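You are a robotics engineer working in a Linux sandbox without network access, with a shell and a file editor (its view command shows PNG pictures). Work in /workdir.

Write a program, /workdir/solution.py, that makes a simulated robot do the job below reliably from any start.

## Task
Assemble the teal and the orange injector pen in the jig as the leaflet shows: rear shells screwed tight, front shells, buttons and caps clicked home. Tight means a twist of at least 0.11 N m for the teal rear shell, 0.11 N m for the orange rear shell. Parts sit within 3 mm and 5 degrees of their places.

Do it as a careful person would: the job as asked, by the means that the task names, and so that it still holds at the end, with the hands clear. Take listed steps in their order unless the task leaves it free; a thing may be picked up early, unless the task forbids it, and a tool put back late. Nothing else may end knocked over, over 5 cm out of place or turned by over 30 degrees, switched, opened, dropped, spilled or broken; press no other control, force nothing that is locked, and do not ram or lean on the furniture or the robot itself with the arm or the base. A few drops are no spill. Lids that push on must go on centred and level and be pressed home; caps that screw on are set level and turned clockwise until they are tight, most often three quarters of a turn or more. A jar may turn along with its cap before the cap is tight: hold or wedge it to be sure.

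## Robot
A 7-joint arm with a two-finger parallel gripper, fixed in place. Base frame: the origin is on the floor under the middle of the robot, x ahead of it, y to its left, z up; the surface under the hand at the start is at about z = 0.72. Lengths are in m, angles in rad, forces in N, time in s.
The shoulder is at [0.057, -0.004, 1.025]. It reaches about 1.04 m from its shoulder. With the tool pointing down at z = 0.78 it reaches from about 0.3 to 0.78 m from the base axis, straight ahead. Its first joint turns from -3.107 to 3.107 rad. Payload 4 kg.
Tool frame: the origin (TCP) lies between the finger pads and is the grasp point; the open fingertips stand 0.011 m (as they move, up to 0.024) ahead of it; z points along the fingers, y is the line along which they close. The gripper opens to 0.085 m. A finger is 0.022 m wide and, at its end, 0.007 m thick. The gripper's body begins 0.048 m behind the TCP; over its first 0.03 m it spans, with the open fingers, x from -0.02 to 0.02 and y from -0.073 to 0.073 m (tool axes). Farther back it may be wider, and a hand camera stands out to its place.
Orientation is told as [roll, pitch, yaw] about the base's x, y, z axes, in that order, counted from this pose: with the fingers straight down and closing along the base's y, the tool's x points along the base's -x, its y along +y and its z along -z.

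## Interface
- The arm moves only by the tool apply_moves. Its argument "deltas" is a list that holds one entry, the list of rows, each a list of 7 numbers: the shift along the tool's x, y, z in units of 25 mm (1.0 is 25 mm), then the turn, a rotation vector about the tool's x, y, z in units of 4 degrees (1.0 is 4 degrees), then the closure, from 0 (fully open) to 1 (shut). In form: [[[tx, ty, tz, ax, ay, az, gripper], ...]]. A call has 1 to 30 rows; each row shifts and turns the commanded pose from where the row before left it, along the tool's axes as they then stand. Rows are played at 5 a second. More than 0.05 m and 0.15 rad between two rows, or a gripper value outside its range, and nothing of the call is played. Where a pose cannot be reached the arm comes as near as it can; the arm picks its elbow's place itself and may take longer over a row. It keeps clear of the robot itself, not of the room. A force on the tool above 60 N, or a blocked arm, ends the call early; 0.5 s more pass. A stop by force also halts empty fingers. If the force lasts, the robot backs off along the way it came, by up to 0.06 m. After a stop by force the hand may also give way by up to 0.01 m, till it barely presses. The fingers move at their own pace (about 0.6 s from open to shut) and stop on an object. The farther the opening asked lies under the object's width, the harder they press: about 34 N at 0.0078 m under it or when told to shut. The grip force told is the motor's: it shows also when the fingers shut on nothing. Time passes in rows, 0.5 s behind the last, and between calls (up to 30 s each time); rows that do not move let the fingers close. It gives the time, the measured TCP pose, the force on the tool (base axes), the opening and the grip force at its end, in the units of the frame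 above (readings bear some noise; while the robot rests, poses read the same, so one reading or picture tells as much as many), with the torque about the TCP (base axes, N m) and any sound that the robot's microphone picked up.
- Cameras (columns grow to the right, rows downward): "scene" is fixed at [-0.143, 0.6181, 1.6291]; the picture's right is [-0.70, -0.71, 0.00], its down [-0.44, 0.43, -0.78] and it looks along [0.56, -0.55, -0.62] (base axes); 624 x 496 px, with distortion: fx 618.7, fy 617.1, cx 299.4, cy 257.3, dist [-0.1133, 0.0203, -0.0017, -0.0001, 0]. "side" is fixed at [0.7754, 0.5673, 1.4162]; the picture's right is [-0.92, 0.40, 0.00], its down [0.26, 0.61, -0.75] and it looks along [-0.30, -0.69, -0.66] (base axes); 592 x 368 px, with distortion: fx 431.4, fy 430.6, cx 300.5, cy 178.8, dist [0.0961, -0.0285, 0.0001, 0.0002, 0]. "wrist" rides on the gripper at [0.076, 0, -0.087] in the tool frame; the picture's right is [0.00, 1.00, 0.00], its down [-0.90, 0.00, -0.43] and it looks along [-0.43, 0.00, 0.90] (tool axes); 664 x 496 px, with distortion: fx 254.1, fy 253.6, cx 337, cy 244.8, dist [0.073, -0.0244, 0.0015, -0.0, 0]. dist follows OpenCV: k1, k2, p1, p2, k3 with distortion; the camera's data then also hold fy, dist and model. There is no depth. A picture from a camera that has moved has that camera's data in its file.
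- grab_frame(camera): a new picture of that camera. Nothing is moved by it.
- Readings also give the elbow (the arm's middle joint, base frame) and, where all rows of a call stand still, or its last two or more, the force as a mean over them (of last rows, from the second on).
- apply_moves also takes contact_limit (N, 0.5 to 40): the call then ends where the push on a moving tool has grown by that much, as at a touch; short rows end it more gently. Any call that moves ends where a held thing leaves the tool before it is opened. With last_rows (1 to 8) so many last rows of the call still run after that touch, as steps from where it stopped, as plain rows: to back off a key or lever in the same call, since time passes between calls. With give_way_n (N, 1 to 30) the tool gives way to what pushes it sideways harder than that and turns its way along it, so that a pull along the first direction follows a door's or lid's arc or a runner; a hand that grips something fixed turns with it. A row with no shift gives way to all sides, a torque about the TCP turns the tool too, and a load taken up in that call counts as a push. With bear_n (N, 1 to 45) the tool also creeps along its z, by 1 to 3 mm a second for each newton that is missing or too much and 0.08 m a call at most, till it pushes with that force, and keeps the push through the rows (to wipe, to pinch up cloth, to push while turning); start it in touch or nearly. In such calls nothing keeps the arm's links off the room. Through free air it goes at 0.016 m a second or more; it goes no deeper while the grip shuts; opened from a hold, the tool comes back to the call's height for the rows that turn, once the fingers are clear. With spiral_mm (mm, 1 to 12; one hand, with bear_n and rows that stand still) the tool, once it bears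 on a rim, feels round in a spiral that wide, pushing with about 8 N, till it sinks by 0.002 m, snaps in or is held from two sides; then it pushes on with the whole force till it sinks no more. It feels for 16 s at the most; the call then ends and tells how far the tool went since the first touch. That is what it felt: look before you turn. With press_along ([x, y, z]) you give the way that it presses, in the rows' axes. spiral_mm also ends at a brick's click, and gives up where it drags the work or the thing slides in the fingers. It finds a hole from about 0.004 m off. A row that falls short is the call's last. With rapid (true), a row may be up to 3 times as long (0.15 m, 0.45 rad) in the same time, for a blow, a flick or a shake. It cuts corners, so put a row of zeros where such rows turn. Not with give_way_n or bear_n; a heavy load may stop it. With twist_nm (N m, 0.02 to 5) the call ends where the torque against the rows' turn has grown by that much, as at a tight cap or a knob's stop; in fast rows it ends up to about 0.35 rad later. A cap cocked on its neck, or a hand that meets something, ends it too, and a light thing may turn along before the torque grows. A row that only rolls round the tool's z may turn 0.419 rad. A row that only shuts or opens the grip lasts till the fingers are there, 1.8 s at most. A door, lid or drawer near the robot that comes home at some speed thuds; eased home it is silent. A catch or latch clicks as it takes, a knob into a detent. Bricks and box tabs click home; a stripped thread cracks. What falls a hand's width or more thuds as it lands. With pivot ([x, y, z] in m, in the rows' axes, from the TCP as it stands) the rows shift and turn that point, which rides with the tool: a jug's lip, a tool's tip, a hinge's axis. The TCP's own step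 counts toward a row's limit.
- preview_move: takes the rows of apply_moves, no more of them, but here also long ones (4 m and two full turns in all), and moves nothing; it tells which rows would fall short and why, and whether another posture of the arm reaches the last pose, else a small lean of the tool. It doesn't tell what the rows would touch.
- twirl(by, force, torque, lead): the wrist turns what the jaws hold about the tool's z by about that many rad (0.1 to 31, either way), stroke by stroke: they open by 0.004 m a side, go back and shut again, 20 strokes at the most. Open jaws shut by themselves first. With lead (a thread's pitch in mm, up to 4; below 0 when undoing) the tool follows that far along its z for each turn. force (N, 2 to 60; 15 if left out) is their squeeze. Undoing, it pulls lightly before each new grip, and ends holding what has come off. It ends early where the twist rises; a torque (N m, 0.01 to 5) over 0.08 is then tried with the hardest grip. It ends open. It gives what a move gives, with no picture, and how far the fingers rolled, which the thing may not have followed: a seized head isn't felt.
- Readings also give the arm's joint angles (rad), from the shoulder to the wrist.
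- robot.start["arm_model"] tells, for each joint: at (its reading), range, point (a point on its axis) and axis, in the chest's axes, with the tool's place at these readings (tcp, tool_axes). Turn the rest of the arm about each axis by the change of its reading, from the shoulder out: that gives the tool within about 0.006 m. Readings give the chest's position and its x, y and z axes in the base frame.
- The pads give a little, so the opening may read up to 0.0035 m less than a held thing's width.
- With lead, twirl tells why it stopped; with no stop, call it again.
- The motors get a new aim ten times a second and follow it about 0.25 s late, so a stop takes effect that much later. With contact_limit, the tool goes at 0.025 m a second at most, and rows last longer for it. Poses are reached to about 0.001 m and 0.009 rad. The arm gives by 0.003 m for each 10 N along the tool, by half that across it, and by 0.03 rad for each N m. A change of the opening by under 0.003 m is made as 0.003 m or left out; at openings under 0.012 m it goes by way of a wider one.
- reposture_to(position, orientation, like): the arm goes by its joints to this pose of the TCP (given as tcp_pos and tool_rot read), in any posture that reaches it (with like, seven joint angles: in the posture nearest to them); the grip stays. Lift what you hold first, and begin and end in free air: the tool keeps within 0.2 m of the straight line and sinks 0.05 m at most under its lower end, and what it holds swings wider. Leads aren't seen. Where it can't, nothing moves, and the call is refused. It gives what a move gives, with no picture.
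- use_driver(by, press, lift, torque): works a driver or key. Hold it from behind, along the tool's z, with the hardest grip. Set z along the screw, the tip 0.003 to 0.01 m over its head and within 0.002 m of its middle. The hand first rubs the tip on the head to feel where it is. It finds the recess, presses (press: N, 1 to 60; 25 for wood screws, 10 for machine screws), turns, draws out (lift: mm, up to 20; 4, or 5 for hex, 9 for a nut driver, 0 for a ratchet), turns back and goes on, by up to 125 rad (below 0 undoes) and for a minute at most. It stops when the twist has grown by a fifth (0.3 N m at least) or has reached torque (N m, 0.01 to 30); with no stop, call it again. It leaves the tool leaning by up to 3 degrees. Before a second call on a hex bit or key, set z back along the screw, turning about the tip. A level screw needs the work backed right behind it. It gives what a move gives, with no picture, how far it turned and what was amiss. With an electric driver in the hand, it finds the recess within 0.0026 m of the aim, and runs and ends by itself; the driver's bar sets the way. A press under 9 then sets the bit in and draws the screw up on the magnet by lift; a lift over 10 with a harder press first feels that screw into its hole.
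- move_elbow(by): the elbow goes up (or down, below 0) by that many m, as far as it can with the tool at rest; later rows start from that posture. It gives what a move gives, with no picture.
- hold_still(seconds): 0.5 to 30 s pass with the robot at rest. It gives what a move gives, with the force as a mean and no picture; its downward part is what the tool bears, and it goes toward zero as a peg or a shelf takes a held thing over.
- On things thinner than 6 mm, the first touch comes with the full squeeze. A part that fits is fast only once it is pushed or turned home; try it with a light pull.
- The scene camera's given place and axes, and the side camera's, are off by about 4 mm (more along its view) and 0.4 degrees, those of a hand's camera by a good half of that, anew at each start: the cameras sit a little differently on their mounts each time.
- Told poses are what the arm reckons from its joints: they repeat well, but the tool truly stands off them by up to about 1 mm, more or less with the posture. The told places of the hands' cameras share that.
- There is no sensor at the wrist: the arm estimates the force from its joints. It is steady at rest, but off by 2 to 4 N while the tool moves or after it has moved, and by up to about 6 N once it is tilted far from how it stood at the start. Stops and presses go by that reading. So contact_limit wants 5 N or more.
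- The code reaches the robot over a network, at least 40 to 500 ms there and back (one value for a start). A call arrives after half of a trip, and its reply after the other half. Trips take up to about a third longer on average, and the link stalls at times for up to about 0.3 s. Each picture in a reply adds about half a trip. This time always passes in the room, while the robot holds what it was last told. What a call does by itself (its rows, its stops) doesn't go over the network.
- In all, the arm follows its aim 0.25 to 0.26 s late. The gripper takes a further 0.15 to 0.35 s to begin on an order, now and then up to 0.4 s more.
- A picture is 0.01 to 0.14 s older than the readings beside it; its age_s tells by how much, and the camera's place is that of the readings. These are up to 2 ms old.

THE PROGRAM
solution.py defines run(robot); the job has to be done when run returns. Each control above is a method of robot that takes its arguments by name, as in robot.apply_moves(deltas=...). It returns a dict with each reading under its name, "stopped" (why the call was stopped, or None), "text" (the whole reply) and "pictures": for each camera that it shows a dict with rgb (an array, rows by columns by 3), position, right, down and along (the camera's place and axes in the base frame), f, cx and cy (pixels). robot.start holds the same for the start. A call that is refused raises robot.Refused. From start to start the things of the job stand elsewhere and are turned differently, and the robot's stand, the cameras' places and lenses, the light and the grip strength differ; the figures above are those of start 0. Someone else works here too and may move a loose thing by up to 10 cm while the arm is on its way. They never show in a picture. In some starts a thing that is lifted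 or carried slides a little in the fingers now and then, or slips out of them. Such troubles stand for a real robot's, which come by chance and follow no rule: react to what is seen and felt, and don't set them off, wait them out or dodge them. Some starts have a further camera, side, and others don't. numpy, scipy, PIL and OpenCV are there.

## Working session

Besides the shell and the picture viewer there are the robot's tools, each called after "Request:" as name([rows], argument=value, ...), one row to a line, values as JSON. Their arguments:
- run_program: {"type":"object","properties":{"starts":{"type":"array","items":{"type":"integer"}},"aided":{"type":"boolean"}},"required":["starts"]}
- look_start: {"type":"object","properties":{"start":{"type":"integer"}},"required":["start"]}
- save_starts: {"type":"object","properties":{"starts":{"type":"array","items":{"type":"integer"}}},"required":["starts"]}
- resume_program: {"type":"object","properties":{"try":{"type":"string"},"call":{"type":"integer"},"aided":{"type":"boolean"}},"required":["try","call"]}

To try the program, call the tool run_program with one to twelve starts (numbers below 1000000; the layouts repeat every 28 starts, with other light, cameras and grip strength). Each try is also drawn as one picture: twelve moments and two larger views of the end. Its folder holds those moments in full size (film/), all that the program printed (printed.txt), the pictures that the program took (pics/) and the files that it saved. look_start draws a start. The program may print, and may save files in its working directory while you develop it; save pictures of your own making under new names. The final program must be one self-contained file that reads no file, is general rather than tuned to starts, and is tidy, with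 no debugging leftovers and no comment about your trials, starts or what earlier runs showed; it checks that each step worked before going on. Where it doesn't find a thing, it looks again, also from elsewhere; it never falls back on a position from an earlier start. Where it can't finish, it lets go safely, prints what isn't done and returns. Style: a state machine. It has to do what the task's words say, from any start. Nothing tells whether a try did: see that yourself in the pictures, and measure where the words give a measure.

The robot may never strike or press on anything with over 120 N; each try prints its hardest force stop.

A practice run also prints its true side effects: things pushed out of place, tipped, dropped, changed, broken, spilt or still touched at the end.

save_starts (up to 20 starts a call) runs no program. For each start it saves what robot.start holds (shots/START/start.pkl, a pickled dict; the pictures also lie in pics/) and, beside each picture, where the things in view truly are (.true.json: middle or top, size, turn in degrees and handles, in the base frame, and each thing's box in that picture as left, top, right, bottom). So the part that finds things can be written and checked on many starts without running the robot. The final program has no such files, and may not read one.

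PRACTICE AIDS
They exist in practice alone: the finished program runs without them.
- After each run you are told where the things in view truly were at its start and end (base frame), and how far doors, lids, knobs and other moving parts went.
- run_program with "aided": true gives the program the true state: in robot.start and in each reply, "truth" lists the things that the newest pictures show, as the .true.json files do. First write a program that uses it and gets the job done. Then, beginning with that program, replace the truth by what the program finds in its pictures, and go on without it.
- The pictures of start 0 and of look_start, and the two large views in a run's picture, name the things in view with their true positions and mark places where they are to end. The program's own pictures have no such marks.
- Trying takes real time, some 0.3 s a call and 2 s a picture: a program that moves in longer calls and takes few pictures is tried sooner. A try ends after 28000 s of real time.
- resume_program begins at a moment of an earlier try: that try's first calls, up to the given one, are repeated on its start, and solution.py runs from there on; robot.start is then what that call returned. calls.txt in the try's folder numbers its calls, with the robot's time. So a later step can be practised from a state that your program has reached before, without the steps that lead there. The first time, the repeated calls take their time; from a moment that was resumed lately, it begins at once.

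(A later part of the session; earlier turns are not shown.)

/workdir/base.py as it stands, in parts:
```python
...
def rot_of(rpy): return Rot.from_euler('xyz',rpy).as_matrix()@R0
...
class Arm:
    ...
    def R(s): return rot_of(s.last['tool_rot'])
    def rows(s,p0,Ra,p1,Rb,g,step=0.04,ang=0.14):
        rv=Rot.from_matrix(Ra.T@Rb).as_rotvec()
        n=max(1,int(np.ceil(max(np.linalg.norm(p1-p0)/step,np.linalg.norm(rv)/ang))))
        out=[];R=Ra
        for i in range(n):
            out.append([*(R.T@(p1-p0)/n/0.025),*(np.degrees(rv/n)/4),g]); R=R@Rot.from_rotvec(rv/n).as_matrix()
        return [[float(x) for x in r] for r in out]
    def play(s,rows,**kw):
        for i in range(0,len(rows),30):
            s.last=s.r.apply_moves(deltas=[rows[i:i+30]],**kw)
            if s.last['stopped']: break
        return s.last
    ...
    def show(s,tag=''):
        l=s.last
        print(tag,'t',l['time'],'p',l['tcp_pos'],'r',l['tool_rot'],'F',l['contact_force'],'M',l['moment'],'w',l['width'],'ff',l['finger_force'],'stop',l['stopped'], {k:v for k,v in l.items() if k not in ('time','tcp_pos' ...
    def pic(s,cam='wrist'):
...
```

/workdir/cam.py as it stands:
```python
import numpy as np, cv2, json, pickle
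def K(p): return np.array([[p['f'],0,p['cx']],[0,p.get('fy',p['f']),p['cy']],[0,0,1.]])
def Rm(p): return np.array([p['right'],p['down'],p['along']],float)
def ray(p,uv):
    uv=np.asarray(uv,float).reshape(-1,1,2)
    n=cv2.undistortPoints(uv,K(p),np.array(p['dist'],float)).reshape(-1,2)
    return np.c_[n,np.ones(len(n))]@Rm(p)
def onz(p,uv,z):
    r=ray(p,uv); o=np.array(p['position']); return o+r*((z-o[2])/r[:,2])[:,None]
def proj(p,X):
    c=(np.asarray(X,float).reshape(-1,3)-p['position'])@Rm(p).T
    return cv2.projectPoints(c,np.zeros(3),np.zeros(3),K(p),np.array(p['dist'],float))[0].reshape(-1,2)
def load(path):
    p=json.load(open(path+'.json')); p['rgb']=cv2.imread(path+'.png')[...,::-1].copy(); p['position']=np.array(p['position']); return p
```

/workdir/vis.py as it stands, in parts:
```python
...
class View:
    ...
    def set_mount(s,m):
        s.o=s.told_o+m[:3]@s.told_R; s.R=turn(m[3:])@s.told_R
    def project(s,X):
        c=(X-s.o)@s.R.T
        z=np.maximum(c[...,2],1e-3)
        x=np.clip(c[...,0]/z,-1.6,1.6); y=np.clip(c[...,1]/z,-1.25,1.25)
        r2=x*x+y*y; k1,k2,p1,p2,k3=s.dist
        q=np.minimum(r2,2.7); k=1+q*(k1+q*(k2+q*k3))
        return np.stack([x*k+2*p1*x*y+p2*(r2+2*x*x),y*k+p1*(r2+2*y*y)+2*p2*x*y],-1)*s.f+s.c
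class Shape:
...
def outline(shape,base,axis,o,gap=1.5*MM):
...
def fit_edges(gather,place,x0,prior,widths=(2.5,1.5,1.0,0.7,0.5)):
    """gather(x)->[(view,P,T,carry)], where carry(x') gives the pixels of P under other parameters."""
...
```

```bash
cd /workdir; head -16 runs/006_start2/printed.txt; python3 -c "
import pickle,numpy as np
for s in range(28):
    d=pickle.load(open(f'shots/{s}/start.pkl','rb')); print(s,d['joint angles'],end=' | ')
"
```

```text
big 3.2 err [-88.5 192.   81.2] [ 4.000e+00 -1.000e+00 -1.443e+03] [1.6, -0.3, -0.7] None
again 4.0 err [-88.7 192.7  81.7] [ 3.000e+00 -1.000e+00 -1.441e+03] [1.4, -0.3, -0.8] None
again 5.7 err [-88.7 192.7  81.6] [ 3.000e+00 -1.000e+00 -1.441e+03] [1.2, -0.5, -1.0] None
x0.3 6.5 err [-89.  192.7  81.6] [ 3.000e+00 -1.000e+00 -1.441e+03] [1.3, -0.4, -0.8] None
x0.6 7.2 err [-89.3 192.7  81.6] [ 3.000e+00 -1.000e+00 -1.441e+03] [1.2, -0.4, -0.8] None
x0.9 8.0 err [-89.  191.7  81.5] [ 3.000e+00 -1.000e+00 -1.441e+03] [0.8, 0.2, -0.7] None
x1.2 8.7 err [-90.3 191.4  81.3] [ 3.000e+00 -1.000e+00 -1.441e+03] [1.1, 0.0, -0.6] None
x1.5 9.5 err [-90.5 191.5  81.3] [ 3.000e+00 -1.000e+00 -1.441e+03] [1.4, 0.3, -0.5] None
y0.3 10.2 err [-90.6 191.2  81.3] [ 3.000e+00 -1.000e+00 -1.441e+03] [1.3, 0.1, -0.6] None
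y0.6 11.1 err [-90.  190.9  81.2] [ 3.000e+00 -1.000e+00 -1.441e+03] [1.1, 0.1, -0.9] None
y0.9 11.9 err [-90.  190.6  81.3] [ 3.000e+00 -1.000e+00 -1.441e+03] [1.2, 0.1, -1.2] None
y1.2 13.4 err [-88.9 190.8  81.3] [ 3.000e+00 -1.000e+00 -1.441e+03] [1.0, 0.4, -1.2] None
y1.5 14.1 err [-88.4 189.7  81.4] [ 3.000e+00 -1.000e+00 -1.441e+03] [1.3, 0.3, -1.0] None
z5.0 14.9 err [-88.5 189.8  81.2] [ 3.000e+00 -1.000e+00 -1.441e+03] [1.4, 0.0, 0.9] None
z10.0 15.6 err [-87.2 189.9  82. ] [ 3.000e+00 -1.000e+00 -1.441e+03] [0.9, 0.3, 0.7] None
z15.0 17.1 err [-87.1 189.8  81.2] [ 3.000e+00 -1.000e+00 -1.441e+03] [0.9, 0.7, 1.2] None
0 [-0.707, 0.499, 0.098, 1.433, -0.051, 1.213, -2.332] | 1 [-0.661, 0.417, -1.105, 1.56, 0.375, 1.398, 2.669] | 2 [0.513, 0.459, -0.182, 1.267, 0.082, 1.421, 2.454] | 3 [0.7, 0.724, 1.588, 1.592, -0.724, 1.566, -2.243] | 4 [-0.068, 0.344, -0.686, 1.571, 0.223, 1.307, 2.494] | 5 [0.543, 0.347, -0.216, 1.684, 0.08, 1.119, 2.361] | 6 [-0.698, 0.52, 0.105, 1.414, -0.056, 1.211, -2.334] | 7 [0.792, 0.297, -0.045, 1.627, 0.014, 1.22, 2.302] | 8 [0.969, 0.305, -0.017, 1.592, 0.005, 1.246, 2.155] | 9 [-0.525, 0.475, 0.232, 1.48, -0.113, 1.199, -2.367] | 10 [0.435, 0.459, -0.302, 1.522, 0.143, 1.183, 2.381] | 11 [-0.447, 0.318, 0.307, 1.405, -0.096, 1.435, -2.389] | 12 [0.264, 0.295, 0.899, 1.585, -0.234, 1.379, -2.482] | 13 [0.445, 0.501, 0.824, 1.55, -0.379, 1.258, -2.705] | 14 [-0.255, 0.49, 0.471, 1.415, -0.225, 1.288, -2.4] | 15 [2.068, -0.798, 1.412, 1.641, 0.787, 1.635, 2.482] | 16 [0.351, 0.513, 0.782, 1.424, -0.365, 1.349, -2.695] | 17 [0.716, 0.244, -0.12, 1.733, 0.033, 1.166, 2.295] | 18 [-0.323, 0.48, 0.469, 1.365, -0.216, 1.346, -2.347] | 19 [0.325, 0.48, 0.78, 1.473, -0.342, 1.328, -2.66] | 20 [1.019, 0.52, -0.079, 1.407, 0.042, 1.216, 2.039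] | 21 [-0.452, 0.536, -1.155, 1.368, 0.49, 1.541, 2.484] | 22 [-0.478, 0.45, -0.923, 1.559, 0.367, 1.312, 2.649] | 23 [0.131, 0.492, 0.71, 1.374, -0.318, 1.391, -2.564] | 24 [-2.407, -0.724, -1.473, 1.581, -0.721, 1.627, -2.227] | 25 [-0.56, 0.433, -1.129, 1.567, 0.394, 1.393, 2.539] | 26 [0.935, 0.293, -0.026, 1.567, 0.009, 1.281, 2.182] | 27 [0.824, 0.267, -0.026, 1.527, 0.007, 1.347, 2.292] | 
```

```bash
cd /workdir
cat base.py > solution.py; cat >> solution.py <<'E'
def run(robot):
    a=Arm(robot)
    def to(p,R,tag='',extra=0,**kw):
        nonlocal cp,cR
        p=np.array(p,float)
        a.play(a.rows(cp,cR,p,R,a.g)+[[0,0,0,0,0,0,a.g]]*extra,**kw); cp,cR=p,R
        e=(a.p-p)*1e3; er=Rot.from_matrix(a.R@R.T).as_rotvec()*1e3
        print(tag,a.last['time'],'err',e.round(1),er.round(0),'pos',((a.p-P)*1e3).round(1),a.last['joint angles'])
    P=np.array([0.62,-0.06,0.9]); R=rot_of([0,0,2.6])
    a.last=robot.reposture_to(position=[0.5,0,1.03],orientation=[0,0,2.6],like=[0,0.4,0,1.4,0,1.3,-0.5]); print(a.last['text'])
    cp,cR=np.array([0.5,0,1.03]),R
    to(P,R,'big')
    to(P,R,'again'); to(P,R,'again',5)
    for i in range(1,11): to(P+[0.0003*i,0,0],R,'x%.1f'%(0.3*i))
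    for i in range(1,11): to(P+[0.003,0.0003*i,0],R,'y%.1f'%(0.3*i))
    for i in range(1,8): to(P+[0.003,0.003,-0.005*i],R,'z%.1f'%(5*i))
    for k in range(3):
        to(P+[0.05*(k-1),0.1,0.05],R,'far'); to(P,R,'back')
        for j in range(3):
            e=a.p-P
            to(cp-e,cR,'corr')
    open('done','w')
E
```

```text
(no output)
```

Request:
run_program(starts=[15])

```text
start 15: the program ran to its end; ended at 61 s after 46 calls; force stops 0; side effects: none; picture: runs/007_start15/film.png
truly, at the start (base frame, m): teal nose cap middle [0.469, 0.136, 0.748], turned -90.0 degrees; teal labelled syringe middle [0.468, 0.075, 0.761], turned -144.0 degrees; plunger rod middle [0.436, -0.033, 0.749], turned 99.0 degrees; drive spring middle [0.734, 0.262, 0.737], turned 15.0 degrees; orange nose cap middle [0.549, -0.197, 0.748], turned -95.0 degrees; orange labelled syringe middle [0.462, -0.311, 0.761], turned 105.0 degrees; plunger rod middle [0.502, -0.15, 0.729], turned 89.0 degrees; drive spring middle [0.645, -0.005, 0.737], turned -98.0 degrees; teal front shell middle [0.531, 0.256, 0.767], turned -90.0 degrees; teal rear shell middle [0.593, 0.257, 0.774], turned -90.0 degrees; teal trigger button middle [0.454, 0.266, 0.74], turned 128.0 degrees; teal safety cap middle [0.531, 0.136, 0.743], turned -90.0 degrees; orange front shell middle [0.601, -0.322, 0.767], turned -95.0 degrees; orange rear shell middle [0.662, -0.327, 0.774], turned -95.0 degrees; orange trigger button middle [0.532, -0.298, 0.74], turned 67.0 degrees; orange safety cap middle [0.611, -0.202, 0.743], turned -95.0 degrees
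truly, at the end (base frame, m): teal nose cap middle [0.469, 0.136, 0.748], turned -90.0 degrees; teal labelled syringe middle [0.468, 0.075, 0.761], turned -144.0 degrees; plunger rod middle [0.436, -0.033, 0.749], turned 99.0 degrees; drive spring middle [0.734, 0.262, 0.737], turned 15.0 degrees; orange nose cap middle [0.549, -0.197, 0.748], turned -95.0 degrees; orange labelled syringe middle [0.462, -0.311, 0.761], turned 105.0 degrees; plunger rod middle [0.502, -0.15, 0.729], turned 89.0 degrees; drive spring middle [0.645, -0.005, 0.737], turned -98.0 degrees; teal front shell middle [0.531, 0.256, 0.767], turned -90.0 degrees; teal rear shell middle [0.593, 0.257, 0.774], turned -90.0 degrees; teal trigger button middle [0.454, 0.266, 0.74], turned 128.0 degrees; teal safety cap middle [0.531, 0.136, 0.743], turned -90.0 degrees; orange front shell middle [0.601, -0.322, 0.767], turned -95.0 degrees; orange rear shell middle [0.662, -0.327, 0.774], turned -95.0 degrees; orange trigger button middle [0.532, -0.298, 0.74], turned 67.0 degrees; orange safety cap middle [0.611, -0.202, 0.743], turned -95.0 degrees
5, -0.012, 1.272, 0.01, 1.134, -0.449]
z10.0 37.0 err [0.9 0.6 0. ] [ 0.  0. -1.] pos [  3.9   3.6 -10. ] [-0.108, 0.74, -0.012, 1.279, 0.009, 1.122, -0.449]
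z15.0 38.0 err [ 0.7  0.6 -0.3] [ 1.  2. -1.] pos [  3.7   3.6 -15.3] [-0.108, 0.745, -0.012, 1.286, 0.009, 1.112, -0.449]
z20.0 39.0 err [1.3 0.5 0. ] [ 0.  0. -1.] pos [  4.3   3.5 -20. ] [-0.108, 0.75, -0.012, 1.292, 0.009, 1.1, -0.449]
z25.0 40.0 err [ 1.   0.7 -0.3] [ 0.  0. -1.] pos [  4.    3.7 -25.3] [-0.108, 0.756, -0.012, 1.3, 0.009, 1.086, -0.449]
z30.0 41.1 err [ 1.1  0.7 -0.3] [ 0.  0. -1.] pos [  4.1   3.7 -30.3] [-0.108, 0.763, -0.012, 1.304, 0.009, 1.075, -0.449]
z35.0 42.1 err [1.  0.4 0.5] [ 0.  0. -1.] pos [  4.    3.4 -34.5] [-0.108, 0.768, -0.01, 1.311, 0.009, 1.063, -0.449]
far 43.7 err [-0.4  0.5  0.5] [-4. -2. -1.] pos [-50.4 100.5  50.5] [0.07, 0.555, -0.016, 1.417, 0.012, 1.168, -0.63]
back 45.3 err [ 0.8  0.4 -0.2] [ 2.  3. -1.] pos [ 0.8  0.4 -0.2] [-0.126, 0.726, -0.031, 1.274, 0.021, 1.145, -0.449]
corr 46.3 err [0.3 0.6 0.1] [ 0.  0. -1.] pos [-0.5  0.2  0.3] [-0.126, 0.721, -0.03, 1.281, 0.023, 1.14, -0.45]
corr 47.4 err [-0.2  0.9  0.3] [ 0.  0. -1.] pos [-0.5  0.3  0.2] [-0.124, 0.721, -0.03, 1.281, 0.023, 1.14, -0.45]
corr 48.4 err [-0.1  0.4  0.4] [ 0.  0. -1.] pos [ 0.1 -0.5  0.1] [-0.126, 0.723, -0.03, 1.279, 0.021, 1.141, -0.449]
far 50.0 err [0.7 0.5 0.6] [-2.  1. -1.] pos [  0.7 100.5  50.6] [0.056, 0.674, -0.028, 1.201, 0.019, 1.267, -0.627]
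back 51.4 err [0.  0.9 0.2] [ 3.  2. -1.] pos [0.  0.9 0.2] [-0.12, 0.723, -0.021, 1.278, 0.012, 1.143, -0.442]
corr 52.4 err [0.5 0.5 0.2] [ 0.  0. -1.] pos [ 0.5 -0.4  0. ] [-0.12, 0.723, -0.019, 1.278, 0.014, 1.141, -0.443]
corr 53.4 err [1.  0.3 0.1] [ 0.  0. -1.] pos [ 0.5 -0.2 -0.1] [-0.119, 0.723, -0.019, 1.278, 0.014, 1.141, -0.443]
corr 54.4 err [0.  0.6 0.2] [ 0.  0. -1.] pos [-1.   0.3  0.1] [-0.119, 0.719, -0.019, 1.285, 0.014, 1.138, -0.445]
far 56.1 err [ 0.4  0.5 -0.3] [-3.  2. -3.] pos [ 50.4 100.5  49.7] [0.063, 0.805, -0.007, 0.949, 0.009, 1.389, -0.613]
back 57.7 err [0.  0.6 0.4] [ 4. -0. -1.] pos [0.  0.6 0.4] [-0.115, 0.721, -0.012, 1.281, 0.005, 1.14, -0.436]
corr 58.7 err [ 0.6 -0.   0.5] [ 0.  0. -1.] pos [ 0.6 -0.6  0.1] [-0.115, 0.723, -0.009, 1.278, 0.007, 1.141, -0.438]
corr 59.7 err [0.7 0.2 0.4] [ 0.  0. -1.] pos [ 0.1  0.2 -0.1] [-0.113, 0.721, -0.009, 1.281, 0.007, 1.14, -0.44]
corr 60.8 err [0.8 0.3 0.3] [ 0.  0. -1.] pos [ 0.1  0.1 -0.1] [-0.113, 0.721, -0.009, 1.281, 0.007, 1.14, -0.44]
```

```bash
cd /workdir; head -38 runs/007_start15/printed.txt
```

```text
time: 9.7
tcp_pos: [0.4999, -0.0005, 1.0304]
tool_rot: [0.0, 0.0, 2.597]
contact_force: [0.2, 1.0, -0.9]
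moment: [-0.2, 0.05, -0.07]
width: 0.0851
finger_force: 0.0
joint angles: [-0.037, 0.333, -0.045, 1.504, 0.016, 1.306, -0.555]
elbow: [0.197, -0.01, 1.4226]
chest position: [0.0001, -0.0, 1.0249]
chest axes: [[1.0, 0.0, 0.0], [0.0, 1.0, 0.0], [0.0, 0.0, 1.0]]
big 11.5 err [ 1.2 -0.6 -0.8] [ 0.  4. -1.] pos [ 1.2 -0.6 -0.8] [-0.119, 0.728, -0.014, 1.272, 0.009, 1.147, -0.44]
again 12.5 err [ 0.4 -0.6 -0.2] [ 0.  0. -1.] pos [ 0.4 -0.6 -0.2] [-0.117, 0.723, -0.014, 1.279, 0.01, 1.14, -0.442]
again 14.6 err [ 0.4 -0.6 -0.3] [ 0.  0. -1.] pos [ 0.4 -0.6 -0.3] [-0.117, 0.723, -0.014, 1.279, 0.01, 1.14, -0.442]
x0.3 15.6 err [ 0.1 -0.5 -0.3] [ 0.  0. -1.] pos [ 0.4 -0.5 -0.3] [-0.117, 0.723, -0.014, 1.279, 0.01, 1.14, -0.442]
x0.6 16.6 err [ 0.9 -0.1 -0.1] [ 0.  0. -1.] pos [ 1.5 -0.1 -0.1] [-0.117, 0.724, -0.014, 1.276, 0.01, 1.141, -0.442]
x0.9 17.6 err [ 0.2 -0.3 -0.1] [ 0.  0. -1.] pos [ 1.1 -0.3 -0.1] [-0.117, 0.724, -0.014, 1.278, 0.01, 1.141, -0.442]
x1.2 18.6 err [ 0.8  0.3 -0.1] [ 0.  0. -1.] pos [ 2.   0.3 -0.1] [-0.115, 0.726, -0.014, 1.272, 0.01, 1.143, -0.442]
x1.5 19.6 err [ 0.4  0.2 -0.1] [ 0.  0. -1.] pos [ 1.9  0.2 -0.1] [-0.115, 0.726, -0.014, 1.272, 0.01, 1.143, -0.442]
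x1.8 20.6 err [ 0.1  0.2 -0.1] [ 0.  0. -1.] pos [ 1.9  0.2 -0.1] [-0.115, 0.726, -0.014, 1.272, 0.01, 1.143, -0.442]
x2.1 21.7 err [1.1 0.2 0.1] [ 0.  0. -1.] pos [3.2 0.2 0.1] [-0.115, 0.728, -0.014, 1.267, 0.01, 1.147, -0.442]
x2.4 22.7 err [0.7 0.2 0. ] [ 0.  0. -1.] pos [3.1 0.2 0. ] [-0.115, 0.728, -0.014, 1.267, 0.01, 1.147, -0.442]
x2.7 23.7 err [0.4 0.2 0. ] [ 0.  0. -1.] pos [3.1 0.2 0. ] [-0.115, 0.728, -0.014, 1.267, 0.01, 1.147, -0.442]
x3.0 24.8 err [1.1 0.7 0. ] [ 0.  0. -1.] pos [4.1 0.7 0. ] [-0.115, 0.73, -0.014, 1.264, 0.01, 1.148, -0.443]
y0.3 25.8 err [ 0.9  0.3 -0.1] [ 0.  0. -1.] pos [ 3.9  0.6 -0.1] [-0.115, 0.73, -0.014, 1.264, 0.01, 1.148, -0.443]
y0.6 26.8 err [ 0.9 -0.  -0.1] [ 0.  0. -1.] pos [ 3.9  0.6 -0.1] [-0.115, 0.73, -0.014, 1.264, 0.01, 1.148, -0.443]
y0.9 27.8 err [ 0.3  0.5 -0.5] [ 0.  0. -1.] pos [ 3.3  1.4 -0.5] [-0.113, 0.73, -0.014, 1.267, 0.01, 1.147, -0.445]
y1.2 28.9 err [ 0.4  0.2 -0.2] [ 0.  0. -1.] pos [ 3.4  1.4 -0.2] [-0.113, 0.73, -0.014, 1.265, 0.01, 1.147, -0.445]
y1.5 29.9 err [ 0.4 -0.  -0.3] [ 0.  0. -1.] pos [ 3.4  1.5 -0.3] [-0.113, 0.73, -0.014, 1.265, 0.01, 1.147, -0.445]
y1.8 30.9 err [ 0.4  0.7 -0.1] [ 0.  0. -1.] pos [ 3.4  2.5 -0.1] [-0.112, 0.728, -0.014, 1.267, 0.01, 1.147, -0.447]
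y2.1 31.9 err [0.5 0.3 0.1] [ 0.  0. -1.] pos [3.5 2.4 0.1] [-0.112, 0.728, -0.014, 1.265, 0.01, 1.147, -0.447]
y2.4 32.9 err [0.5 0.  0.1] [ 0.  0. -1.] pos [3.5 2.4 0.1] [-0.112, 0.728, -0.014, 1.265, 0.01, 1.147, -0.447]
y2.7 33.9 err [0.9 1.1 0.4] [ 0.  0. -1.] pos [3.9 3.8 0.4] [-0.108, 0.728, -0.014, 1.265, 0.01, 1.148, -0.449]
y3.0 35.0 err [0.8 0.7 0.2] [ 0.  0. -1.] pos [3.8 3.7 0.2] [-0.108, 0.73, -0.014, 1.265, 0.01, 1.148, -0.449]
z5.0 36.0 err [ 0.5  0.6 -0.1] [ 0.  0. -1.] pos [ 3.5  3.6 -5.1] [-0.108, 0.735, -0.012, 1.272, 0.01, 1.134, -0.449]
z10.0 37.0 err [0.9 0.6 0. ] [ 0.  0. -1.] pos [  3.9   3.6 -10. ] [-0.108, 0.74, -0.012, 1.279, 0.009, 1.122, -0.449]
z15.0 38.0 err [ 0.7  0.6 -0.3] [ 1.  2. -1.] pos [  3.7   3.6 -15.3] [-0.108, 0.745, -0.012, 1.286, 0.009, 1.112, -0.449]
z20.0 39.0 err [1.3 0.5 0. ] [ 0.  0. -1.] pos [  4.3   3.5 -20. ] [-0.108, 0.75, -0.012, 1.292, 0.009, 1.1, -0.449]
```

```bash
cd /workdir
python3 -c "
from cam import *
p=load('shots/2/pics/000_scene'); print(onz(p,[[239,292],[269,268]],0.748))"
cat > shapes0.py <<'E'
SH={
'ring':Shape([(0,16,19.85)],[(0,19.85),(15.7,19.85),(15.7,15)]),
'nose':Shape([(0,32,14.55)],[(31.6,14.55),(31.6,11.2)]),
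'safety':Shape([(0,21,14.7),(21,22,12.8)],[(22,12.8),(0,14.7)]),
'button':Shape([(0,15,10.5),(15,16,9.6)],[(15,10.5),(0,10.5)]),
'front':Shape([(0,28,11.1),(28,62,14.6),(62,70,11.1)],[(28,14.6),(34,14.6),(56,14.6),(62,14.6),(69.3,11.1),(69.3,7.55)]),
'rear':Shape([(0,76,14.55),(76,84,7.9)],[(22,14.55),(68,14.55),(76,14.55),(83.8,7.9),(76,7.9)]),
'rod':Shape([(0,24.2,5.15),(24.2,33.2,8.9),(33.2,57,5.1)],[(0,5.15),(24.2,8.9),(33.2,8.9),(33.2,5.1),(57,5.1)]),
'syringe':Shape([(0,18,4.5),(18,40,7.1),(40,80,7.35),(80,82,10.3)],[(0,4.5),(40,7.35),(81,10.3)]),
'spring':Shape([(0,34,7.5)],[(0.5,7.5),(33.5,7.5)]),
}
def fit_upright(views,shape,b,sig=0.003):
    b=np.array(b,float)
    def gather(x):
        out=[]
        for v in views:
            P,T,_=outline(shape,np.r_[x,b[2]],UP,v.o)
            out.append((v,P,T,lambda y,v=v,P=P:v.project(P+np.r_[y-x,0])))
        return out
    x,C,q=fit_edges(gather,lambda x:0,b[:2],np.full(2,sig),widths=(4,2.5,1.5,1,0.7,0.5))
    return np.r_[x,b[2]],q
def calibrate(V,things):
    def place(x):
        for v in V: v.set_mount(x[:6])
    def gather(x):
        out=[]
        for v in V:
            place(x); PP=[];TT=[];II=[]
            for i,t in enumerate(things):
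                b=np.r_[x[6+2*i:8+2*i],t[1][2]]
                P,T,I=outline(t[0],b,UP,v.o); PP.append(P);TT.append(T);II+=[i]*len(P)
            P=np.concatenate(PP);T=np.concatenate(TT);II=np.array(II)
            def carry(y,v=v,P=P,II=II):
                v.set_mount(y[:6]); d=(y-x)[6:].reshape(-1,2)[II]; return v.project(P+np.c_[d,np.zeros(len(d))])
            out.append((v,P,T,carry))
        return out
    x,C,q=fit_edges(gather,place,np.r_[np.zeros(6),np.array([t[1][:2] for t in things]).ravel()],np.r_[[.003]*3,[.005]*3,[.005]*2*len(things)],widths=(5,4,2.5,1.5,1,0.7,0.5,0.5))
    print('mount',(x[:6]*1e3).round(2),(np.sqrt(np.diag(C))[:6]*1e3).round(2),q)
    return x[:6],x[6:].reshape(-1,2)
E
cat > exp1.py <<'E'
def run(robot):
    a=Arm(robot); cp=cR=None
    truth={}
    def note(r):
        seen={}
        for t in r.get('truth',[]): seen.setdefault(t['name'],[]).append(t)
        return seen
    T0=note(robot.start)
    def to(p,R=None,g=None,tag=None,extra=1,step=0.04,**kw):
        nonlocal cp,cR
        p=np.array(p,float); R=cR if R is None else R
        if g is not None: a.g=g
        a.play(a.rows(cp,cR,p,R,a.g,step)+[[0,0,0,0,0,0,a.g]]*extra,**kw); cp,cR=p,R
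        e=(a.p-p)*1e3
        if a.last['stopped'] or 'bear_n' in kw: cp,cR=a.p,a.R
        elif not kw: cp=cp+(0.4 if np.linalg.norm(e)<1.5 else 1)*e*1e-3
        if tag: a.show(tag+' err '+str(e.round(1)))
    def grip(w,tag=None):
        a.g=float(np.clip(1-w/0.085,0,1)); a.play([[0,0,0,0,0,0,a.g]])
        if tag: a.show(tag)
    def look(name=None):
        r=robot.grab_frame(camera='wrist'); v=View(r['pictures']['wrist'],mount)
        if name: print('   truth',[(t['centre'],t['tilt']) for t in note(r).get(name,[])],r['tcp_pos'])
        return v
    a.last=robot.reposture_to(position=[0.5,0,1.03],orientation=[0,0,2.6],like=[0,0.4,0,1.4,0,1.3,-0.5])
    cp,cR=a.p,a.R
    mount=np.zeros(6)
    rings=np.array(RINGS); mid=rings.mean(0); V=[]
    for yaw,z in ((1.6,0.87),(3.14,0.87),(4.7,0.87),(3.14,0.98)):
        to([*mid[:2],z],rot_of([0,0,yaw])); V.append(look())
    for v in V: v.free[280:]=0
    mount,xy=calibrate(V,[(SH['ring'],r) for r in rings]); print(xy)
    nest=xy[0]
    R=rot_of([0,0,1.57]); 
    # name, shape, tip height above bottom, width, entry z (bottom), seat z guess
    for name,k,tip,w,entry,seat,click in [('teal nose cap','nose',19,29,748,732,0),('teal front shell','front',38,29,764,736,1),('teal labelled syringe','syringe',64,14.6,806,736,0),('plunger rod','rod',38,10,826,795,0),('drive spring','spring',16,15,862,830,0),('teal rear shell','rear',50,29,872,798,2),('teal trigger button','button',3,21,882,874,1),('teal safety cap','safety',5,29,890,874,1)]:
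        t=min(T0[name],key=lambda t:np.hypot(t['centre'][0]-0.58,t['centre'][1]-0.2) if k!='spring' else abs(t['centre'][1]-0.08))
        b=np.array([*t['centre'][:2],t['foot_top_z'][0]]); dz=(tip+24)*MM
        R=rot_of([0,0,3.14])
        to([cp[0],cp[1],0.97]); to([b[0],b[1],0.97],R,g=1-(w+22)/85)
        to(b+[0,0,dz+0.05]); v=look(name); b2,q=fit_upright([v],SH[k],b); print(name,'fit',((b2-b)*1e3).round(1),round(q,2))
        to(b2+[0,0,dz+0.05]); to(b2+[0,0,dz],tag='at'); v=look(); b3,q=fit_upright([v],SH[k],b2); print(name,'fit',((b3-b)*1e3).round(1),round(q,2))
        off=b3-a.p; 
        grip((w-(9 if k!='spring' else 4))*MM,'grip')
        to([cp[0],cp[1],max(0.9,entry*MM+dz+0.02)]); look(name)
        along=off@R[:,0]*R[:,0]
        p=np.r_[nest,0]-along
        to([p[0],p[1],cp[2]]); 
        to([p[0],p[1],entry*MM+dz+0.01],tag='over'); look(name)
        to([p[0],p[1],seat*MM+dz-0.004],tag='in',extra=0,contact_limit=8); print('   bottom z',a.p[2]-dz); look(name)
        if click==1:
            to(cp-[0,0,0.014],tag='click',extra=0,contact_limit=30,step=0.002); print('   bottom z',a.p[2]-dz);  look(name)
        if click==2:
            for i in range(3):
                a.last=robot.twirl(by=15,force=25,torque=0.15,lead=2); print(a.last['text']); look(name)
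                if a.last['stopped']: break
            cp,cR=a.p,a.R
        grip((w+14)*MM,'open'); to(cp+[0,0,0.04],tag='up'); look(name); robot.grab_frame(camera='scene')
    to([0.6,0.3,1.12],rot_of([0,0,2.7]))
    for w in (0.085,0.045,0.01):
        grip(w); robot.grab_frame(camera='side'); robot.grab_frame(camera='scene'); robot.grab_frame(camera='wrist'); a.show('G')
    to(cp,rot_of([0,0,4.27]))
    robot.grab_frame(camera='side'); robot.grab_frame(camera='scene'); a.show('G')
E
sed -i "s/'elbow','chest position'/'elbow','joints allow a turn about the tool\\\\'s z of','chest position'/" base.py
```

```text
[[0.67231028 0.09933067 0.748     ]
 [0.67417637 0.00837568 0.748     ]]
```

```bash
cd /workdir; (cat base.py vis.py shapes0.py; echo "RINGS=[[0.672,0.099,0.732],[0.674,0.008,0.732]]"; cat exp1.py) > solution.py; python3 -c "import solution"
```

```text
(no output)
```

Request:
run_program(starts=[2], aided=true)

```text
start 2: the program crashed; ended at 26 s after 13 calls; force stops 0; side effects: none; picture: runs/008_start2/film.png
truly, at the start (base frame, m): teal nose cap middle [0.506, 0.18, 0.748], turned -89.0 degrees; teal labelled syringe middle [0.724, 0.14, 0.761], turned 161.0 degrees; plunger rod middle [0.579, 0.407, 0.749], turned -108.0 degrees; drive spring middle [0.614, 0.216, 0.749], turned 135.0 degrees; orange nose cap middle [0.556, -0.129, 0.748], turned -93.0 degrees; orange labelled syringe middle [0.528, 0.02, 0.761], turned -115.0 degrees; plunger rod middle [0.796, -0.145, 0.749], turned -135.0 degrees; drive spring middle [0.548, 0.08, 0.737], turned 81.0 degrees; teal front shell middle [0.566, 0.3, 0.767], turned -89.0 degrees; teal rear shell middle [0.628, 0.301, 0.774], turned -89.0 degrees; teal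 trigger button middle [0.504, 0.3, 0.74], turned -89.0 degrees; teal safety cap middle [0.568, 0.18, 0.743], turned -89.0 degrees; orange front shell middle [0.611, -0.253, 0.767], turned -93.0 degrees; orange rear shell middle [0.673, -0.256, 0.774], turned -93.0 degrees; orange trigger button middle [0.549, -0.249, 0.74], turned -93.0 degrees; orange safety cap middle [0.618, -0.133, 0.743], turned -93.0 degrees
truly, at the end (base frame, m): teal nose cap middle [0.506, 0.18, 0.748], turned -89.0 degrees; teal labelled syringe middle [0.724, 0.14, 0.761], turned 161.0 degrees; plunger rod middle [0.579, 0.407, 0.749], turned -108.0 degrees; drive spring middle [0.614, 0.216, 0.749], turned 135.0 degrees; orange nose cap middle [0.556, -0.129, 0.748], turned -93.0 degrees; orange labelled syringe middle [0.528, 0.02, 0.761], turned -115.0 degrees; plunger rod middle [0.796, -0.145, 0.749], turned -135.0 degrees; drive spring middle [0.548, 0.08, 0.737], turned 81.0 degrees; teal front shell middle [0.566, 0.3, 0.767], turned -89.0 degrees; teal rear shell middle [0.628, 0.301, 0.774], turned -89.0 degrees; teal trigger button middle [0.504, 0.3, 0.74], turned -89.0 degrees; teal safety cap middle [0.568, 0.18, 0.743], turned -89.0 degrees; orange front shell middle [0.611, -0.253, 0.767], turned -93.0 degrees; orange rear shell middle [0.673, -0.256, 0.774], turned -93.0 degrees; orange trigger button middle [0.549, -0.249, 0.74], turned -93.0 degrees; orange safety cap middle [0.618, -0.133, 0.743], turned -93.0 degrees
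mount [-0.57 -2.07 -3.94  3.71 -2.25 -1.29] [0.56 0.44 0.61 1.85 2.63 4.53] 0.6502336622031462
[[ 6.74989121e-01  9.02870052e-02]
 [ 6.75135297e-01 -5.16232197e-04]]
Traceback (most recent call last):
  File "solution.py", line 210, in run
    to(b+[0,0,dz+0.05]); v=look(name); b2,q=fit_upright([v],SH[k],b); print(name,'fit',((b2-b)*1e3).round(1),round(q,2))
                           ~~~~^^^^^^
  File "solution.py", line 192, in look
    if name: print('   truth',[(t['centre'],t['tilt']) for t in note(r).get(name,[])],r['tcp_pos'])
                                                                                      ~^^^^^^^^^^^
KeyError: 'tcp_pos'
```

```bash
cd /workdir; cat runs/008_start2/printed.txt | cut -c1-260 | sed 's/stop None {} \[\]//; s/mean force/mf/' | head -120
```

```text
mount [-0.57 -2.07 -3.94  3.71 -2.25 -1.29] [0.56 0.44 0.61 1.85 2.63 4.53] 0.6502336622031462
[[ 6.74989121e-01  9.02870052e-02]
 [ 6.75135297e-01 -5.16232197e-04]]
Traceback (most recent call last):
  File "solution.py", line 210, in run
    to(b+[0,0,dz+0.05]); v=look(name); b2,q=fit_upright([v],SH[k],b); print(name,'fit',((b2-b)*1e3).round(1),round(q,2))
                           ~~~~^^^^^^
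  File "solution.py", line 192, in look
    if name: print('   truth',[(t['centre'],t['tilt']) for t in note(r).get(name,[])],r['tcp_pos'])
                                                                                      ~^^^^^^^^^^^
KeyError: 'tcp_pos'
```

```bash
cd /workdir; sed -i "s/,r\['tcp_pos'\])/)/" exp1.py; (cat base.py vis.py shapes0.py; echo "RINGS=[[0.675,0.090,0.732],[0.675,0.0,0.732]]"; cat exp1.py; echo "    print('\n'*3000)") > solution.py
```

```text
(no output)
```

Request:
run_program(starts=[2], aided=true)

```text
start 2: the program ran to its end; ended at 379 s after 189 calls; force stops 0; side effects: none; picture: runs/009_start2/film.png
truly, at the start (base frame, m): teal nose cap middle [0.506, 0.18, 0.748], turned -89.0 degrees; teal labelled syringe middle [0.724, 0.14, 0.761], turned 161.0 degrees; plunger rod middle [0.579, 0.407, 0.749], turned -108.0 degrees; drive spring middle [0.614, 0.216, 0.749], turned 135.0 degrees; orange nose cap middle [0.556, -0.129, 0.748], turned -93.0 degrees; orange labelled syringe middle [0.528, 0.02, 0.761], turned -115.0 degrees; plunger rod middle [0.796, -0.145, 0.749], turned -135.0 degrees; drive spring middle [0.548, 0.08, 0.737], turned 81.0 degrees; teal front shell middle [0.566, 0.3, 0.767], turned -89.0 degrees; teal rear shell middle [0.628, 0.301, 0.774], turned -89.0 degrees; teal trigger button middle [0.504, 0.3, 0.74], turned -89.0 degrees; teal safety cap middle [0.568, 0.18, 0.743], turned -89.0 degrees; orange front shell middle [0.611, -0.253, 0.767], turned -93.0 degrees; orange rear shell middle [0.673, -0.256, 0.774], turned -93.0 degrees; orange trigger button middle [0.549, -0.249, 0.74], turned -93.0 degrees; orange safety cap middle [0.618, -0.133, 0.743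], turned -93.0 degrees
truly, at the end (base frame, m): teal nose cap middle [0.675, 0.09, 0.748], turned 165.0 degrees; drive spring middle [0.614, 0.216, 0.749], turned 135.0 degrees; orange nose cap middle [0.556, -0.129, 0.748], turned -93.0 degrees; orange labelled syringe middle [0.499, -0.014, 0.728], turned -54.0 degrees; plunger rod middle [0.796, -0.145, 0.749], turned -135.0 degrees; teal front shell middle [0.675, 0.09, 0.771], turned 157.0 degrees; teal rear shell middle [0.675, 0.09, 0.846], turned 101.0 degrees; teal safety cap middle [0.675, 0.09, 0.892], turned -89.0 degrees; orange front shell middle [0.611, -0.253, 0.767], turned -93.0 degrees; orange rear shell middle [0.673, -0.256, 0.774], turned -93.0 degrees; orange trigger button middle [0.549, -0.249, 0.74], turned -93.0 degrees; orange safety cap middle [0.618, -0.133, 0.743], turned -93.0 degrees; teal pen parts rack middle [0.566, 0.24, 0.744], turned -89.0 degrees
```

```bash
cd /workdir; cat runs/009_start2/printed.txt | grep . | cut -c1-260 | sed 's/stop None {} \[\]//; s/stop None {.mean force.*//; s/ M \[[^]]*\]//' | head -150
```

```text
mount [-0.03 -1.92 -3.69  2.65 -0.6  -0.4 ] [0.55 0.44 0.61 1.85 2.61 4.55] 0.6440179055409058
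[[ 6.75064068e-01  9.03461910e-02]
 [ 6.75279033e-01 -4.06132446e-04]]
   truth [([0.506, 0.18, 0.748], 0)]
teal nose cap fit [-0.8 -0.6  0. ] 0.61
at err [-0.3 -1.1  0. ] t 28.2 p [0.5049, 0.1783, 0.775] r [-0.002, -0.002, 3.14] F [0.9, -0.4, 0.0] w 0.0513 ff 0.0 
teal nose cap fit [-1.3 -0.6  0. ] 0.57
grip t 30.1 p [0.5049, 0.1784, 0.7749] r [-0.002, 0.0, 3.138] F [0.9, -0.2, -0.1] w 0.0288 ff 44.5 
   truth [([0.506, 0.179, 0.874], 0)]
over err [-0.3  0.4  0.1] t 35.0 p [0.675, 0.0907, 0.8011] r [0.003, -0.003, 3.14] F [0.5, 0.8, 1.4] w 0.0283 ff 42.2 
   truth [([0.676, 0.091, 0.775], 0)]
in err [-0.7 -0.1 16.3] t 36.8 p [0.6746, 0.0902, 0.7873] r [0.003, -0.003, 3.14] F [0.1, 0.5, 0.8] w 0.0283 ff 42.8 stop stopped in row 1: the force on the tool changed by as much as was asked; the commanded pose now lies on the row's line
   bottom z 0.7443
   truth [([0.675, 0.09, 0.761], 0)]
open t 38.2 p [0.6753, 0.0904, 0.788] r [0.003, -0.003, 3.14] F [0.3, 0.6, -0.2] w 0.0432 ff 0.1 
up err [0.8 0.1 0.8] t 39.4 p [0.6754, 0.0903, 0.8281] r [0.003, -0.003, 3.14] F [1.8, 0.2, 0.2] w 0.0432 ff 0.1 
   truth [([0.675, 0.091, 0.748], 0)]
   truth [([0.566, 0.3, 0.767], 0)]
teal front shell fit [-0.1  0.6  0. ] 0.47
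at err [0.2 0.5 0.1] t 47.0 p [0.5661, 0.3011, 0.7941] r [0.0, 0.004, 3.138] F [1.3, -0.4, 1.1] w 0.0513 ff 0.0 
teal front shell fit [-0.4  0.1  0. ] 0.5
grip t 48.8 p [0.5661, 0.301, 0.7942] r [0.0, 0.004, 3.138] F [1.4, -0.2, 1.1] w 0.0288 ff 44.3 
   truth [([0.566, 0.301, 0.873], 1)]
over err [ 1.3 -0.  -0. ] t 54.8 p [0.6768, 0.0903, 0.836] r [0.0, 0.004, 3.138] F [-0.2, 0.5, 0.1] w 0.0288 ff 44.1 
   truth [([0.677, 0.09, 0.809], 1)]
in err [0.4 0.2 5.4] t 57.5 p [0.6759, 0.0905, 0.7994] r [0.0, 0.004, 3.138] F [0.8, 0.4, 1.7] w 0.0288 ff 44.5 stop stopped in row 2: the force on the tool changed by as much as was asked; the commanded pose now lies on the row's line, as
   bottom z 0.7374
   truth [([0.676, 0.091, 0.772], 1)]
click err [ 0.5 -0.2 13.1] t 59.8 p [0.6764, 0.0903, 0.7985] r [0.002, 0.004, 3.138] F [-6.1, -0.8, 20.2] w 0.0288 ff 43.5 
   bottom z 0.7364999999999999
   truth [([0.676, 0.09, 0.772], 1)]
open t 61.5 p [0.6762, 0.0903, 0.7968] r [0.0, 0.004, 3.138] F [1.8, 1.2, 1.1] w 0.0428 ff 0.1 
up err [-0.4 -0.6 -0.2] t 62.6 p [0.6755, 0.0899, 0.8252] r [0.0, 0.004, 3.138] F [1.8, 0.4, -0.6] w 0.0428 ff 0.1 
   truth [([0.675, 0.09, 0.771], 0)]
   truth [([0.724, 0.14, 0.761], 0)]
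teal labelled syringe fit [ 0.4 -0.1  0. ] 0.4
at err [0.  0.4 0.7] t 70.0 p [0.7244, 0.1403, 0.8087] r [0.001, 0.0, -3.136] F [0.8, 1.4, -0.2] w 0.0368 ff 0.2 
teal labelled syringe fit [-0.2  0.   0. ] 0.5
grip t 71.4 p [0.7244, 0.1404, 0.8085] r [0.001, -0.002, -3.136] F [1.0, 1.6, -0.1] w 0.0205 ff 44.6 
   truth [([0.725, 0.14, 0.867], 0)]
over err [ 0.4 -0.4  0.2] t 75.0 p [0.6761, 0.0899, 0.9042] r [0.001, -0.002, -3.136] F [0.7, 1.0, -0.4] w 0.0205 ff 44.9 
   truth [([0.676, 0.09, 0.857], 0)]
in err [ 0.4 -0.1  9.1] t 79.2 p [0.6761, 0.0902, 0.8291] r [0.001, -0.002, -3.136] F [0.6, 1.2, 0.3] w 0.0205 ff 44.4 stop stopped in row 3: the force on the tool changed by as much as was asked; the commanded pose now lies on the row's 
   bottom z 0.7411
   truth [([0.676, 0.09, 0.782], 0)]
open t 80.4 p [0.676, 0.0902, 0.8291] r [0.001, -0.002, -3.136] F [0.7, 1.3, -0.3] w 0.0288 ff 0.0 
up err [-0.1  0.2  0.3] t 81.6 p [0.676, 0.0904, 0.8694] r [0.001, 0.0, -3.136] F [0.0, 1.1, -2.3] w 0.0288 ff 0.0 
   truth [([0.675, 0.09, 0.78], 0)]
   truth [([0.579, 0.407, 0.749], 0), ([0.796, -0.145, 0.749], 0)]
plunger rod fit [0.  0.1 0. ] 0.3
at err [-0.6  0.4 -0.1] t 89.7 p [0.5784, 0.4075, 0.7819] r [0.001, 0.0, 3.136] F [1.3, 1.2, 0.5] w 0.032 ff 0.0 
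plunger rod fit [-0.6  0.1  0. ] 0.48
grip t 91.0 p [0.5785, 0.4075, 0.7821] r [0.001, 0.0, 3.136] F [1.2, 1.1, 0.7] w 0.0099 ff 44.7 
   truth [([0.579, 0.407, 0.875], 0), ([0.796, -0.145, 0.749], 0)]
over err [ 0.5 -0.3  0.6] t 97.7 p [0.6755, 0.09, 0.8986] r [-0.002, 0.0, 3.135] F [1.2, 0.9, -1.0] w 0.0099 ff 44.9 
   truth [([0.676, 0.09, 0.865], 0), ([0.796, -0.145, 0.749], 0)]
in err [ 0.7 -0.  12. ] t 100.1 p [0.6757, 0.0903, 0.865] r [-0.002, 0.0, 3.135] F [1.6, 0.7, 1.2] w 0.0099 ff 44.3 stop stopped in row 2: the force on the tool changed by as much as was asked; the commanded pose now lies on the row's lin
   bottom z 0.8029999999999999
   truth [([0.676, 0.091, 0.832], 0), ([0.796, -0.145, 0.749], 0)]
open t 101.4 p [0.6756, 0.0903, 0.8649] r [-0.002, 0.0, 3.135] F [1.4, 0.5, 0.1] w 0.0237 ff 0.2 
up err [-0.9  0.7 -0.1] t 102.5 p [0.6748, 0.091, 0.9049] r [-0.002, 0.0, 3.135] F [0.4, -0.2, -2.1] w 0.0237 ff 0.1 
   truth [([0.676, 0.09, 0.832], 0), ([0.796, -0.145, 0.749], 0)]
   truth [([0.614, 0.216, 0.749], 0), ([0.548, 0.08, 0.737], 0)]
drive spring fit [-1.1  1.1  0. ] 0.42
at err [-0.1  0.3  0.3] t 109.2 p [0.5468, 0.0814, 0.7603] r [-0.002, 0.0, 3.137] F [1.8, 0.6, 0.8] w 0.0368 ff 0.0 
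drive spring fit [-1.4  0.9  0. ] 0.51
grip t 110.6 p [0.5467, 0.0813, 0.7602] r [-0.002, 0.0, -3.138] F [1.4, 0.3, 0.8] w 0.0161 ff 19.4 
   truth [([0.614, 0.216, 0.749], 0), ([0.548, 0.081, 0.899], 0)]
over err [ 0.   0.1 -0.2] t 115.1 p [0.6753, 0.0904, 0.9118] r [-0.002, 0.0, -3.14] F [0.2, 0.4, 0.9] w 0.0161 ff 19.3 
   truth [([0.614, 0.216, 0.749], 0), ([0.676, 0.091, 0.889], 0)]
in err [ 1.1 -0.2  9.4] t 117.8 p [0.6764, 0.0901, 0.8754] r [-0.002, 0.002, -3.14] F [0.9, 0.5, 1.7] w 0.0156 ff 18.4 stop stopped in row 2: the force on the tool changed by as much as was asked; the commanded pose now lies on the row's l
   bottom z 0.8353999999999999
   truth [([0.614, 0.216, 0.749], 0), ([0.677, 0.09, 0.853], 2)]
open t 118.9 p [0.6747, 0.0905, 0.8752] r [-0.002, 0.0, -3.14] F [1.2, 0.7, 0.7] w 0.0288 ff 0.0 
up err [-1.3  0.2 -0.6] t 120.0 p [0.6751, 0.0903, 0.9148] r [-0.002, 0.002, -3.14] F [1.1, 1.1, 0.4] w 0.0288 ff 0.0 
   truth [([0.614, 0.216, 0.749], 0), ([0.675, 0.091, 0.853], 0)]
   truth [([0.628, 0.301, 0.774], 0)]
teal rear shell fit [-0.2  0.2  0. ] 0.46
at err [-0.  -0.4  0. ] t 127.4 p [0.6278, 0.3008, 0.806] r [0.004, -0.005, 3.14] F [0.1, 0.0, -0.9] w 0.0508 ff 0.1 
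teal rear shell fit [-0.3 -0.2  0. ] 0.41
grip t 129.4 p [0.6278, 0.3008, 0.8061] r [0.005, -0.005, 3.14] F [0.5, 0.2, -0.8] w 0.0288 ff 44.5 
   truth [([0.628, 0.301, 0.934], 1)]
over err [ 0.2 -0.1  0. ] t 134.1 p [0.6754, 0.0902, 0.956] r [0.002, -0.002, 3.138] F [0.7, 0.7, -0.3] w 0.0288 ff 44.5 
   truth [([0.675, 0.091, 0.924], 1)]
in err [ 0.7 -0.3 10.4] t 138.4 p [0.6759, 0.09, 0.8784] r [0.004, -0.002, 3.138] F [0.5, 0.5, 0.4] w 0.0288 ff 44.2 stop stopped in row 3: the force on the tool changed by as much as was asked; the commanded pose now lies on the row's lin
   bottom z 0.8044
   truth [([0.676, 0.09, 0.846], 0)]
time: 201.6
tcp_pos: [0.6736, 0.0894, 0.8785]
tool_rot: [-0.009, 0.003, 0.698]
contact_force: [0.7, 0.7, -0.5]
mean force: [1.0, 0.73, -0.64]
moment: [-0.14, 0.05, 0.16]
width: 0.0437
finger_force: 0.0
joint angles: [0.361, 0.904, 0.494, 1.052, -0.391, 1.269, -2.361]
elbow: [0.3728, 0.1119, 1.2828]
chest position: [0.0001, 0.0, 1.0248]
chest axes: [[1.0, 0.0, 0.0], [0.0, 1.0, 0.0], [0.0, 0.0, 1.0]]
fingers rolled: 14.992
strokes: 6
   truth [([0.674, 0.09, 0.846], 0)]
time: 261.8
tcp_pos: [0.6738, 0.0903, 0.8782]
tool_rot: [-0.005, -0.014, 0.164]
contact_force: [1.3, -0.4, 0.5]
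mean force: [1.32, -0.38, 0.52]
moment: [0.09, 0.06, 0.11]
width: 0.0437
finger_force: 0.2
joint angles: [0.421, 0.92, 0.637, 1.073, -0.515, 1.279, -2.824]
elbow: [0.37, 0.132, 1.277]
chest position: [0.0001, 0.0, 1.0248]
chest axes: [[1.0, 0.0, 0.0], [0.0, 1.0, 0.0], [0.0, 0.0, 1.0]]
fingers rolled: 13.09
strokes: 5
   truth [([0.675, 0.09, 0.846], 0)]
time: 322.5
tcp_pos: [0.6725, 0.0917, 0.8801]
tool_rot: [-0.003, -0.023, 0.162]
contact_force: [0.8, -0.1, -0.5]
mean force: [1.0, -0.12, -0.35]
moment: [0.27, 0.17, 0.15]
width: 0.0428
finger_force: 0.0
joint angles: [0.431, 0.911, 0.648, 1.093, -0.524, 1.265, -2.817]
elbow: [0.367, 0.134, 1.28]
chest position: [0.0001, 0.0, 1.0248]
chest axes: [[1.0, 0.0, 0.0], [0.0, 1.0, 0.0], [0.0, 0.0, 1.0]]
fingers rolled: 12.566
strokes: 5
   truth [([0.675, 0.09, 0.846], 0)]
open t 323.5 p [0.6726, 0.0917, 0.8802] r [-0.003, -0.024, 0.162] F [0.7, 0.1, -0.7] w 0.0428 ff 0.1 
up err [ 0.3 -0.3 -0.3] t 324.7 p [0.6728, 0.0914, 0.9198] r [-0.003, -0.024, 0.162] F [0.3, 0.1, 0.2] w 0.0428 ff 0.2 
   truth [([0.675, 0.09, 0.846], 0)]
   truth [([0.504, 0.3, 0.74], 0)]
teal trigger button fit [-0.3 -0.4  0. ] 0.65
at err [-0.1 -0.2  0. ] t 335.2 p [0.5036, 0.2994, 0.759] r [0.0, -0.002, -3.14] F [0.9, 0.6, 0.4] w 0.0428 ff 0.0 
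teal trigger button fit [-0.6 -0.7  0. ] 0.6
grip t 336.4 p [0.5035, 0.2994, 0.7588] r [0.0, -0.002, -3.14] F [0.9, 0.5, 0.5] w 0.0207 ff 36.5 
   truth [([0.504, 0.3, 0.911], 0)]
over err [ 1.   0.4 -0.3] t 341.6 p [0.6762, 0.0907, 0.9187] r [0.0, -0.002, -3.14] F [0.9, 0.3, 1.4] w 0.0207 ff 35.1 
   truth [([0.677, 0.091, 0.9], 0)]
in err [1.2 0.2 9.7] t 343.3 p [0.6764, 0.0905, 0.9067] r [0.0, 0.0, -3.14] F [0.8, -0.2, 1.8] w 0.0207 ff 35.1 stop stopped in row 1: the force on the tool changed by as much as was asked; the commanded pose now lies on the row's line, as
   bottom z 0.8796999999999999
   truth [([0.677, 0.091, 0.888], 0)]
click err [ 1.4  0.3 13.8] t 345.5 p [0.6778, 0.0908, 0.9065] r [0.0, 0.018, -3.14] F [0.0, 0.1, 17.7] w 0.0207 ff 35.1 
   bottom z 0.8795
   truth [([0.679, 0.091, 0.888], 1)]
open t 347.2 p [0.6783, 0.0911, 0.9057] r [0.0, 0.014, -3.14] F [1.2, 0.5, 0.0] w 0.0357 ff 0.1 
```

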